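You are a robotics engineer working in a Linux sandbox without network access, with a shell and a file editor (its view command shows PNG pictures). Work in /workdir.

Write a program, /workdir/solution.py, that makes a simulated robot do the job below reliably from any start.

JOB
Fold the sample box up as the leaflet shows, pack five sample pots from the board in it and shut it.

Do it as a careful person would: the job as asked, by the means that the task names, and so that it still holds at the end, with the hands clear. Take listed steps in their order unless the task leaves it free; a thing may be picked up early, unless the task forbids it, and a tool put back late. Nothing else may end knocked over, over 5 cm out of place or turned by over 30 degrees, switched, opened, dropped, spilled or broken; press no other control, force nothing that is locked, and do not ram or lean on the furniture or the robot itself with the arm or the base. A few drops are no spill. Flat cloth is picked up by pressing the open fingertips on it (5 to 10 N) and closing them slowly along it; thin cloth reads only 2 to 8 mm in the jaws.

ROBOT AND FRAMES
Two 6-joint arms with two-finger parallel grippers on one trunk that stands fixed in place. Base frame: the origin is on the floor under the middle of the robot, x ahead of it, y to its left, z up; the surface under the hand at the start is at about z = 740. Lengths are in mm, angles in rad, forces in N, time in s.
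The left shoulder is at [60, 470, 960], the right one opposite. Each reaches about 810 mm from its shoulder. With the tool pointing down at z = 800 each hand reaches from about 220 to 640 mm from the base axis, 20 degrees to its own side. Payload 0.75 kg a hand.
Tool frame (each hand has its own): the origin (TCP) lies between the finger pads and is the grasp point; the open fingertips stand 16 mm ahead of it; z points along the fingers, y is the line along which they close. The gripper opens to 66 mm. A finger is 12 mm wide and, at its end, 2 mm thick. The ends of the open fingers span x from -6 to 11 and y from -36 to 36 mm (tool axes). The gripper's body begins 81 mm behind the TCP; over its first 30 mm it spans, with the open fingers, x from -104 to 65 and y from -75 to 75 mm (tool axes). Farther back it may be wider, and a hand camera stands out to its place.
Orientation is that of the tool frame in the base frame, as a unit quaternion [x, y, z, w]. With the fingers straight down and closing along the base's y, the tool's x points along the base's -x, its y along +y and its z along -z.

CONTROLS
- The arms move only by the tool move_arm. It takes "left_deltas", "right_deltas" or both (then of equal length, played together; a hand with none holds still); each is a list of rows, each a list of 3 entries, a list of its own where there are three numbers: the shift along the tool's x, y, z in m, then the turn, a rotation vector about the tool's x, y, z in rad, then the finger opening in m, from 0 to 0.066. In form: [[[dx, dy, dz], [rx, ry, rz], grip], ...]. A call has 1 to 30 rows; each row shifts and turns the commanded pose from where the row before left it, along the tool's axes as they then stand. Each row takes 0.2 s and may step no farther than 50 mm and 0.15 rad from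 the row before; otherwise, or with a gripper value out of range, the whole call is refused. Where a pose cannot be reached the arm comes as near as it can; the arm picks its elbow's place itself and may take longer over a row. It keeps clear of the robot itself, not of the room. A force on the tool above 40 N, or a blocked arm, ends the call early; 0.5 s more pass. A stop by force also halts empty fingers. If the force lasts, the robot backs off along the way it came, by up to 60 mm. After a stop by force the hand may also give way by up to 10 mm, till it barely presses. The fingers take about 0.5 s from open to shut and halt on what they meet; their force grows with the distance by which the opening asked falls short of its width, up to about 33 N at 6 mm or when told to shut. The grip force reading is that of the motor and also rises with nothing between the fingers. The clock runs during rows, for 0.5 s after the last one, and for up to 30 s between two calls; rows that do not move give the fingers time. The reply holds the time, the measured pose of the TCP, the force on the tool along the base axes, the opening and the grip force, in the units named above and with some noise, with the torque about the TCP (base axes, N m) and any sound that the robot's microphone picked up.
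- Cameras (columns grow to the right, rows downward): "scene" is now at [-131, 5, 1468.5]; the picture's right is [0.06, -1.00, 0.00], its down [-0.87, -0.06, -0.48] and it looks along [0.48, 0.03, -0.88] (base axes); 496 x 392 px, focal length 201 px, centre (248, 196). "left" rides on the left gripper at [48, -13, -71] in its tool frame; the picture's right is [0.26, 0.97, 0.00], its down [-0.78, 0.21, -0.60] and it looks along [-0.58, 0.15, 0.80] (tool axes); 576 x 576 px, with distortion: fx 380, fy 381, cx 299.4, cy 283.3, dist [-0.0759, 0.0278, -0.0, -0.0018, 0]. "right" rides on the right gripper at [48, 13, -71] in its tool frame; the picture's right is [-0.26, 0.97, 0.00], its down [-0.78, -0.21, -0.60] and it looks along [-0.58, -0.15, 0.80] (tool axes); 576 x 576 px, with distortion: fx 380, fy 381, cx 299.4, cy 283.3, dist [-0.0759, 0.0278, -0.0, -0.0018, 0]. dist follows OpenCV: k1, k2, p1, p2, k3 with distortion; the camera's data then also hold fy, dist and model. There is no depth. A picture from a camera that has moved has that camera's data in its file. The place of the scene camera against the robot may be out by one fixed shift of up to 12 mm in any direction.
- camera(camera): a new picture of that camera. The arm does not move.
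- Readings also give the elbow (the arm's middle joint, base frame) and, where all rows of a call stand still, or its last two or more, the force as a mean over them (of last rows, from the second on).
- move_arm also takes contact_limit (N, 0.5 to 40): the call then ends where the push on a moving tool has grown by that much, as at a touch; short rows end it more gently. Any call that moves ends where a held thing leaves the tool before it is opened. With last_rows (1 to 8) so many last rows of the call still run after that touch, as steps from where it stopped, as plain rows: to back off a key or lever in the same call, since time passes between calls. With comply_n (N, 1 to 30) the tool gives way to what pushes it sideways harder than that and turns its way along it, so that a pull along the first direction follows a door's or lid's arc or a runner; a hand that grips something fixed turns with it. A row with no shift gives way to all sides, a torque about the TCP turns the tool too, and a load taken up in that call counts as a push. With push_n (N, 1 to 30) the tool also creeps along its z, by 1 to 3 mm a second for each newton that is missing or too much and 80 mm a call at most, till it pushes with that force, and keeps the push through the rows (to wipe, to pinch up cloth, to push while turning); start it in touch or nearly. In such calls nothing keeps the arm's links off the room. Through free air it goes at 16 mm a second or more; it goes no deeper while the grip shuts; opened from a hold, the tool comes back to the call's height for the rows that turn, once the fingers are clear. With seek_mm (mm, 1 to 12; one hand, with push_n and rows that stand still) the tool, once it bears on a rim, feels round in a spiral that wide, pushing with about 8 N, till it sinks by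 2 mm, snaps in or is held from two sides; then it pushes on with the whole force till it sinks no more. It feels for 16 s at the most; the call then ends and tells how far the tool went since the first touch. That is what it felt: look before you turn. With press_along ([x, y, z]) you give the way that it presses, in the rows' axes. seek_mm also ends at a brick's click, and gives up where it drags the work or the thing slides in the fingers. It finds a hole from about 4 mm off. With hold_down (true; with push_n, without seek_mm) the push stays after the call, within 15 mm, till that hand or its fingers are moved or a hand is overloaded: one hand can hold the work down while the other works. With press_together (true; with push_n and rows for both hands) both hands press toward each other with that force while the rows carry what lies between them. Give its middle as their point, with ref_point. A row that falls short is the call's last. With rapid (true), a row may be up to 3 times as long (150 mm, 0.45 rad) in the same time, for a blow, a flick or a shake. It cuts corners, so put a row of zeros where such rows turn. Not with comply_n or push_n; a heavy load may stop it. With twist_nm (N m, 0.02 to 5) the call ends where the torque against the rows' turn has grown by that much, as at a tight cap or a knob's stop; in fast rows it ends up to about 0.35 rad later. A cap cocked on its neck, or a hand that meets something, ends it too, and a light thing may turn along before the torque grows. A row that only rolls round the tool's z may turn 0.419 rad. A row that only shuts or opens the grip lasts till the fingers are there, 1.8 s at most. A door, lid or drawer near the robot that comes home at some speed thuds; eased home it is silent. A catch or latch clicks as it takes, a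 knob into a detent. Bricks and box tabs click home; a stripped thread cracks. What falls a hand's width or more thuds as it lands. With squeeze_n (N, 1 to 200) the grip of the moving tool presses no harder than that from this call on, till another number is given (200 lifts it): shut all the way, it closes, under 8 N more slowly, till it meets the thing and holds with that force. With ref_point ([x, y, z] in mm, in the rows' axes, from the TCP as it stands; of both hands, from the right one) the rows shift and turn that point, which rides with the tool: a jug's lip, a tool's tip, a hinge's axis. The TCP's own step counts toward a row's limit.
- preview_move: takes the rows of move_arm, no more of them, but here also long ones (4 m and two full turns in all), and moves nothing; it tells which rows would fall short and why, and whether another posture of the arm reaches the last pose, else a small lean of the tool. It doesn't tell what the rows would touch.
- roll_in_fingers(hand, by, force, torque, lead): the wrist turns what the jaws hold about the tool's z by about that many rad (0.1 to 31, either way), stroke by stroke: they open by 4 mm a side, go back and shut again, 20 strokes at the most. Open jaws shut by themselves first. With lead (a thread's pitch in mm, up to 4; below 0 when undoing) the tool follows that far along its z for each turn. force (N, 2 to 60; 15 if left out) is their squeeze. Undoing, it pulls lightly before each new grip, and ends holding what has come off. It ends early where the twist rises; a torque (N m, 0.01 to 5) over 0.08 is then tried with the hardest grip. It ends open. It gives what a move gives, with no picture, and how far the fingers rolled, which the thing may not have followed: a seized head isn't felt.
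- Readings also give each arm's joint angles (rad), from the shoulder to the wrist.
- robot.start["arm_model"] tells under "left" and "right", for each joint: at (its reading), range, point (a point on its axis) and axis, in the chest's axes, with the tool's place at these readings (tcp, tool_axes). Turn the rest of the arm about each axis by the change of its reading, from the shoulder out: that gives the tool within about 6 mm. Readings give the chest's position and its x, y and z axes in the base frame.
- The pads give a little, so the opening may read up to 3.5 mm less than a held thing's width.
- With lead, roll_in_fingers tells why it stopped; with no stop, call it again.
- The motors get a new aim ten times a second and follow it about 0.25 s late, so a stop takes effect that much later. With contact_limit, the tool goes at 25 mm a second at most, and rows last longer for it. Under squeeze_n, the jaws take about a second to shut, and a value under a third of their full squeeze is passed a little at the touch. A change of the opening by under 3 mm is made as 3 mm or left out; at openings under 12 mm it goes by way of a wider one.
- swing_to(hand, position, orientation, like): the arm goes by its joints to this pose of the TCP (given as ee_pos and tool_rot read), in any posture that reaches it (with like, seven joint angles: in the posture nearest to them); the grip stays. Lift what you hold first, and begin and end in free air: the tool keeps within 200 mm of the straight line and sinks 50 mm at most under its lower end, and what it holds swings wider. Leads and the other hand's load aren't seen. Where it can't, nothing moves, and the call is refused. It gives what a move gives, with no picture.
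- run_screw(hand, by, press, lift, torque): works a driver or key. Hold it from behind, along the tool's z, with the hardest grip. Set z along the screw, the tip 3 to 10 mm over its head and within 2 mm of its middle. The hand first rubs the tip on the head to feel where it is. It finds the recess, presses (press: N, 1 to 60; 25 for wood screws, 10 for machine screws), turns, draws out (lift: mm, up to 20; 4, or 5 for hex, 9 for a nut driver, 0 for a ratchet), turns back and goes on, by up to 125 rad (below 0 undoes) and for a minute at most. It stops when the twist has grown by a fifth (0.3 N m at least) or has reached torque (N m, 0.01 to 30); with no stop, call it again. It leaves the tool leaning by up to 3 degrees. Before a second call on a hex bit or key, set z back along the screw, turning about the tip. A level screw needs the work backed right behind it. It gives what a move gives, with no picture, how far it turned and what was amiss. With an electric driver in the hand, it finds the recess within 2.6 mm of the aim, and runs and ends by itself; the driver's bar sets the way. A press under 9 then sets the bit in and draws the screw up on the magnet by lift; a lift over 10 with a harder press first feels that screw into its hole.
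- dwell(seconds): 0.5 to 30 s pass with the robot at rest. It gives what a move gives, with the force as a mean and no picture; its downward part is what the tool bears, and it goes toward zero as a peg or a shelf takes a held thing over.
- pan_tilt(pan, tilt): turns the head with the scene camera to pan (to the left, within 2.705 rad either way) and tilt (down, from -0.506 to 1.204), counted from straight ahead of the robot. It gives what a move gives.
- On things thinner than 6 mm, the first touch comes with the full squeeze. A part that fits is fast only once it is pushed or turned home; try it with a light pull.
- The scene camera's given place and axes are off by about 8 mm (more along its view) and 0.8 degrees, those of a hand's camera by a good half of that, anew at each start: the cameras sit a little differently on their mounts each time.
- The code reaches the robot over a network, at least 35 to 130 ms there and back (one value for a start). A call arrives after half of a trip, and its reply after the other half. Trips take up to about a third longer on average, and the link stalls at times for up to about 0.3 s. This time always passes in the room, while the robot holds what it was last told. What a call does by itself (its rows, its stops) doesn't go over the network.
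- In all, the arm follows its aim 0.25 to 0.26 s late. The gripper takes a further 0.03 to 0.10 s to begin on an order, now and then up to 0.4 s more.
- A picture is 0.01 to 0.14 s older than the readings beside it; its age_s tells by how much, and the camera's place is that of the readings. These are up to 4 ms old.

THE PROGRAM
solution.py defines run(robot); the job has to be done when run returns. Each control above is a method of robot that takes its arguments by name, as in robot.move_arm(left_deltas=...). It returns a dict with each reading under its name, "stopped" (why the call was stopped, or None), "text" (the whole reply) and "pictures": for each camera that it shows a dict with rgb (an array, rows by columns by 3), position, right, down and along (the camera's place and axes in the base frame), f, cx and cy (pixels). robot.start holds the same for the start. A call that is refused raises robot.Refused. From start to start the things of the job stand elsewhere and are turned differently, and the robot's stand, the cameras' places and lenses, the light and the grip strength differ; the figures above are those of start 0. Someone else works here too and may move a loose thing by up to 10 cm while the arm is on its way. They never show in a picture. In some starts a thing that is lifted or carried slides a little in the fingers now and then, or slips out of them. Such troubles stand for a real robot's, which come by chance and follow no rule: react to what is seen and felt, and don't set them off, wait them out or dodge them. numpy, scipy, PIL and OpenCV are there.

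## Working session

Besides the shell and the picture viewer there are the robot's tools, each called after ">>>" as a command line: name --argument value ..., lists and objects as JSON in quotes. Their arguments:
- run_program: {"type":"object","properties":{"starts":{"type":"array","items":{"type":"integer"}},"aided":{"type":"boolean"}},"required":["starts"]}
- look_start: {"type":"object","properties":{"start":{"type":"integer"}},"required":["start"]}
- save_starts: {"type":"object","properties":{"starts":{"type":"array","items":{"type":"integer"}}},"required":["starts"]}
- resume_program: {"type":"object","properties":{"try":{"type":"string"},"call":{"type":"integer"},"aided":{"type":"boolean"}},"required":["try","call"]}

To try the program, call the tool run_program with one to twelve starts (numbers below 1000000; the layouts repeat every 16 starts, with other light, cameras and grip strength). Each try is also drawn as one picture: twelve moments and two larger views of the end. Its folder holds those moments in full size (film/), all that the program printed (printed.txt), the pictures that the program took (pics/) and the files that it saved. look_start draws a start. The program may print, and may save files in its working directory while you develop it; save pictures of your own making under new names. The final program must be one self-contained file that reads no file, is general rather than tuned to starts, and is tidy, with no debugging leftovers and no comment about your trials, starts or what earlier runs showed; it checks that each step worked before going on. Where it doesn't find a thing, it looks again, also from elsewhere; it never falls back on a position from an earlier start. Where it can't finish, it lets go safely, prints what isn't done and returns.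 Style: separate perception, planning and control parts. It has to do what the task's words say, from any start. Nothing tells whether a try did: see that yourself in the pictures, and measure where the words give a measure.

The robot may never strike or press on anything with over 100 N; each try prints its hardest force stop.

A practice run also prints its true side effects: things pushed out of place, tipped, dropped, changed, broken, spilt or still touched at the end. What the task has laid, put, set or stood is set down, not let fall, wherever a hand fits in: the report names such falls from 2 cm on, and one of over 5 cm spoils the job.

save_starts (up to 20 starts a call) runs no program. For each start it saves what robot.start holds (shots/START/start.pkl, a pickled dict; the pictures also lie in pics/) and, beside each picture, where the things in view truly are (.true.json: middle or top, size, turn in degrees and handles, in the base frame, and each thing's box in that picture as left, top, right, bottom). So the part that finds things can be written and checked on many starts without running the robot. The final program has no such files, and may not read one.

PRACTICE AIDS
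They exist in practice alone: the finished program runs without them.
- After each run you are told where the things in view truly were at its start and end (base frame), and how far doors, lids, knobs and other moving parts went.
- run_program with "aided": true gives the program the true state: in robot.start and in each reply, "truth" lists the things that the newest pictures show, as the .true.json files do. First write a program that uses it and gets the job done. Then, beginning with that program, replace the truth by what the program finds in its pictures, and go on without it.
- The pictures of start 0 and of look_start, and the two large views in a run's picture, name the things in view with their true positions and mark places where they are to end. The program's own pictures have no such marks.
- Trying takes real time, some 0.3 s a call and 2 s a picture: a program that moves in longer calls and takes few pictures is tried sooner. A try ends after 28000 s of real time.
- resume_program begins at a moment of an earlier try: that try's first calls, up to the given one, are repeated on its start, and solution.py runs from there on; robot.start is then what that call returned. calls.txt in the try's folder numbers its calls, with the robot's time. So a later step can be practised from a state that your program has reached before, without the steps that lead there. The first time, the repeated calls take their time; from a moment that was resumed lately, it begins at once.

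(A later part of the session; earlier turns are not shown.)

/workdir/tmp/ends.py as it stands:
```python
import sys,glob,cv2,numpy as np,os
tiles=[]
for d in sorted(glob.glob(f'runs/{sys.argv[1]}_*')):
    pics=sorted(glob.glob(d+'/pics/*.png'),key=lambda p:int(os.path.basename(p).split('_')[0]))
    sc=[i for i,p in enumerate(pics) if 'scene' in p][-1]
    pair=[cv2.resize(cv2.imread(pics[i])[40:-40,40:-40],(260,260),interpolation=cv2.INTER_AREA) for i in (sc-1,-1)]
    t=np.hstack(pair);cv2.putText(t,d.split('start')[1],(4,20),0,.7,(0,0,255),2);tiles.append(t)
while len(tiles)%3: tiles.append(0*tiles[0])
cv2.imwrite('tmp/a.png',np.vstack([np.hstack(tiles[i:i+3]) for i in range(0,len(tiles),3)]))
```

```bash
cd /workdir; cmp solution.py runs/146_start238/solution.py && echo same-as-run; for d in runs/146_*; do echo $d "[$(cat $d/printed.txt)]"; done; grep -n "open(\|pickle\|truth\|/workdir\|^import\|^from" solution.py; grep -n -i "trial\|start [0-9]\|TODO\|debug" solution.py; python tmp/ends.py 146
```

```text
same-as-run
runs/146_start227 []
runs/146_start228 []
runs/146_start229 []
runs/146_start230 []
runs/146_start231 []
runs/146_start232 []
runs/146_start233 []
runs/146_start234 []
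runs/146_start235 []
runs/146_start236 []
runs/146_start237 []
runs/146_start238 []
7:import contextlib
8:import functools
9:import itertools
10:import re
11:from dataclasses import dataclass, field, replace
13:import cv2
14:import numpy as np
15:from scipy.ndimage import distance_transform_edt, map_coordinates
16:from scipy.sparse import coo_matrix
17:from scipy.sparse.csgraph import dijkstra
18:from scipy.spatial import cKDTree
19:from scipy.spatial.distance import cdist
20:from scipy.spatial.transform import Rotation, Slerp
```

View /workdir/tmp/a.png

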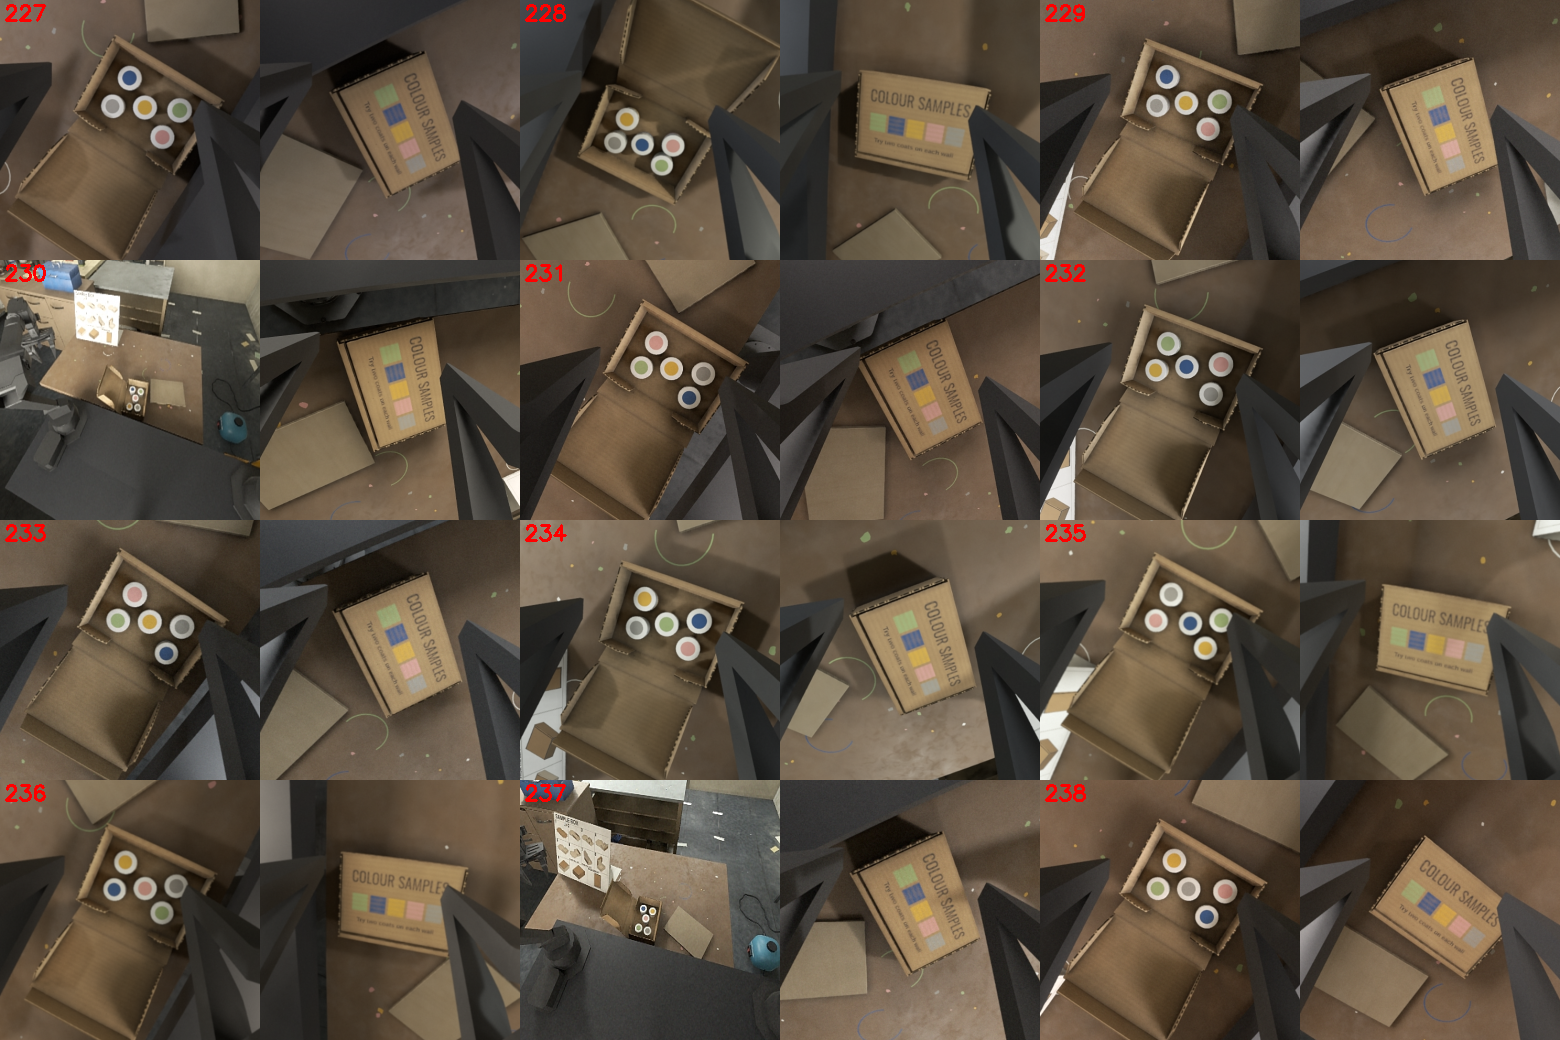

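```bash
cd /workdir && python - <<'E'
import glob,cv2,numpy as np
rows=[]
for s in (230,237):
    fs=sorted(glob.glob(f'runs/146_start{s}/pics/*.png'))[-6:]
    ims=[]
    for f in fs:
        im=cv2.resize(cv2.imread(f),(300,300));cv2.putText(im,f'{s} '+f.split('/')[-1][:-4],(4,20),0,0.6,(0,0,255),2);ims.append(im)
    rows.append(np.hstack(ims))
cv2.imwrite('tmp/a.png',np.vstack(rows))
E
```

```text
(no output)
```

View /workdir/tmp/a.png

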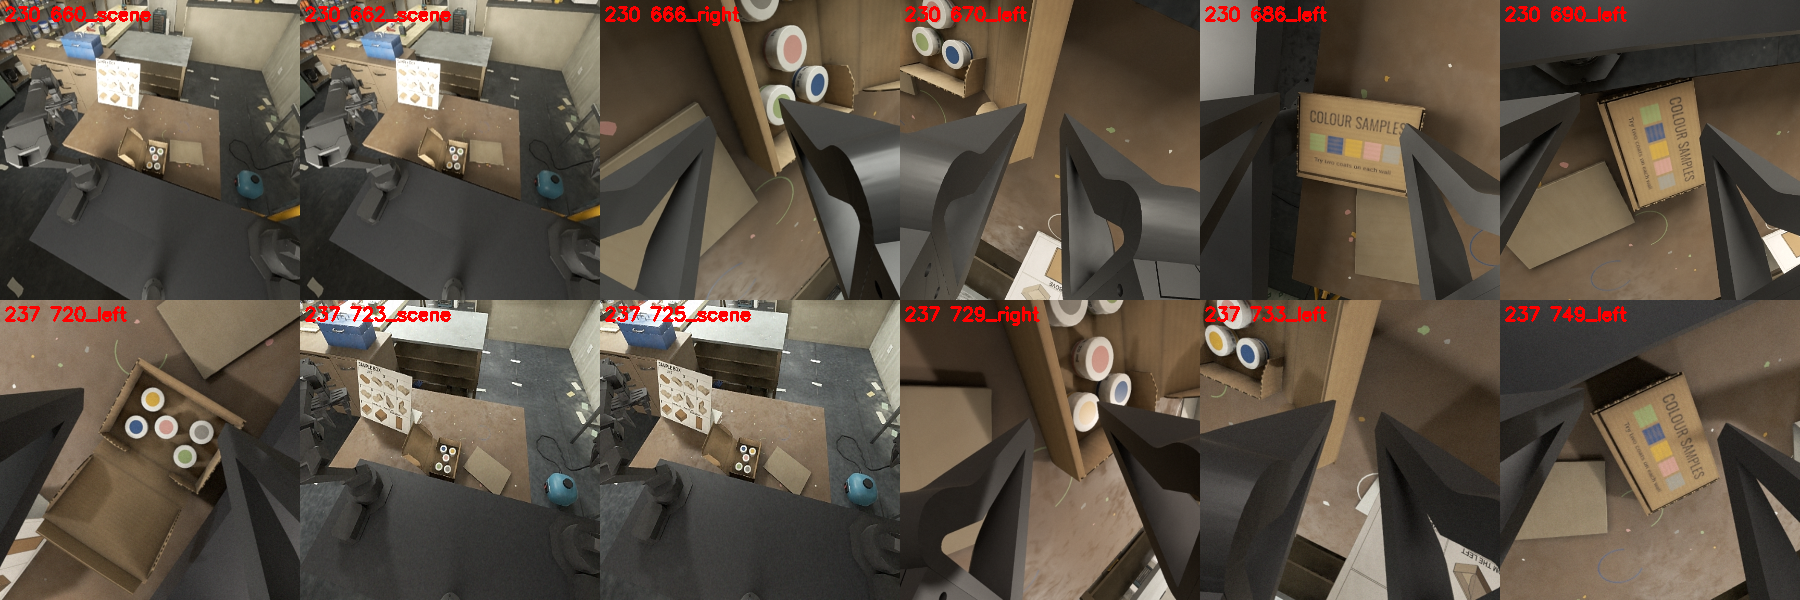

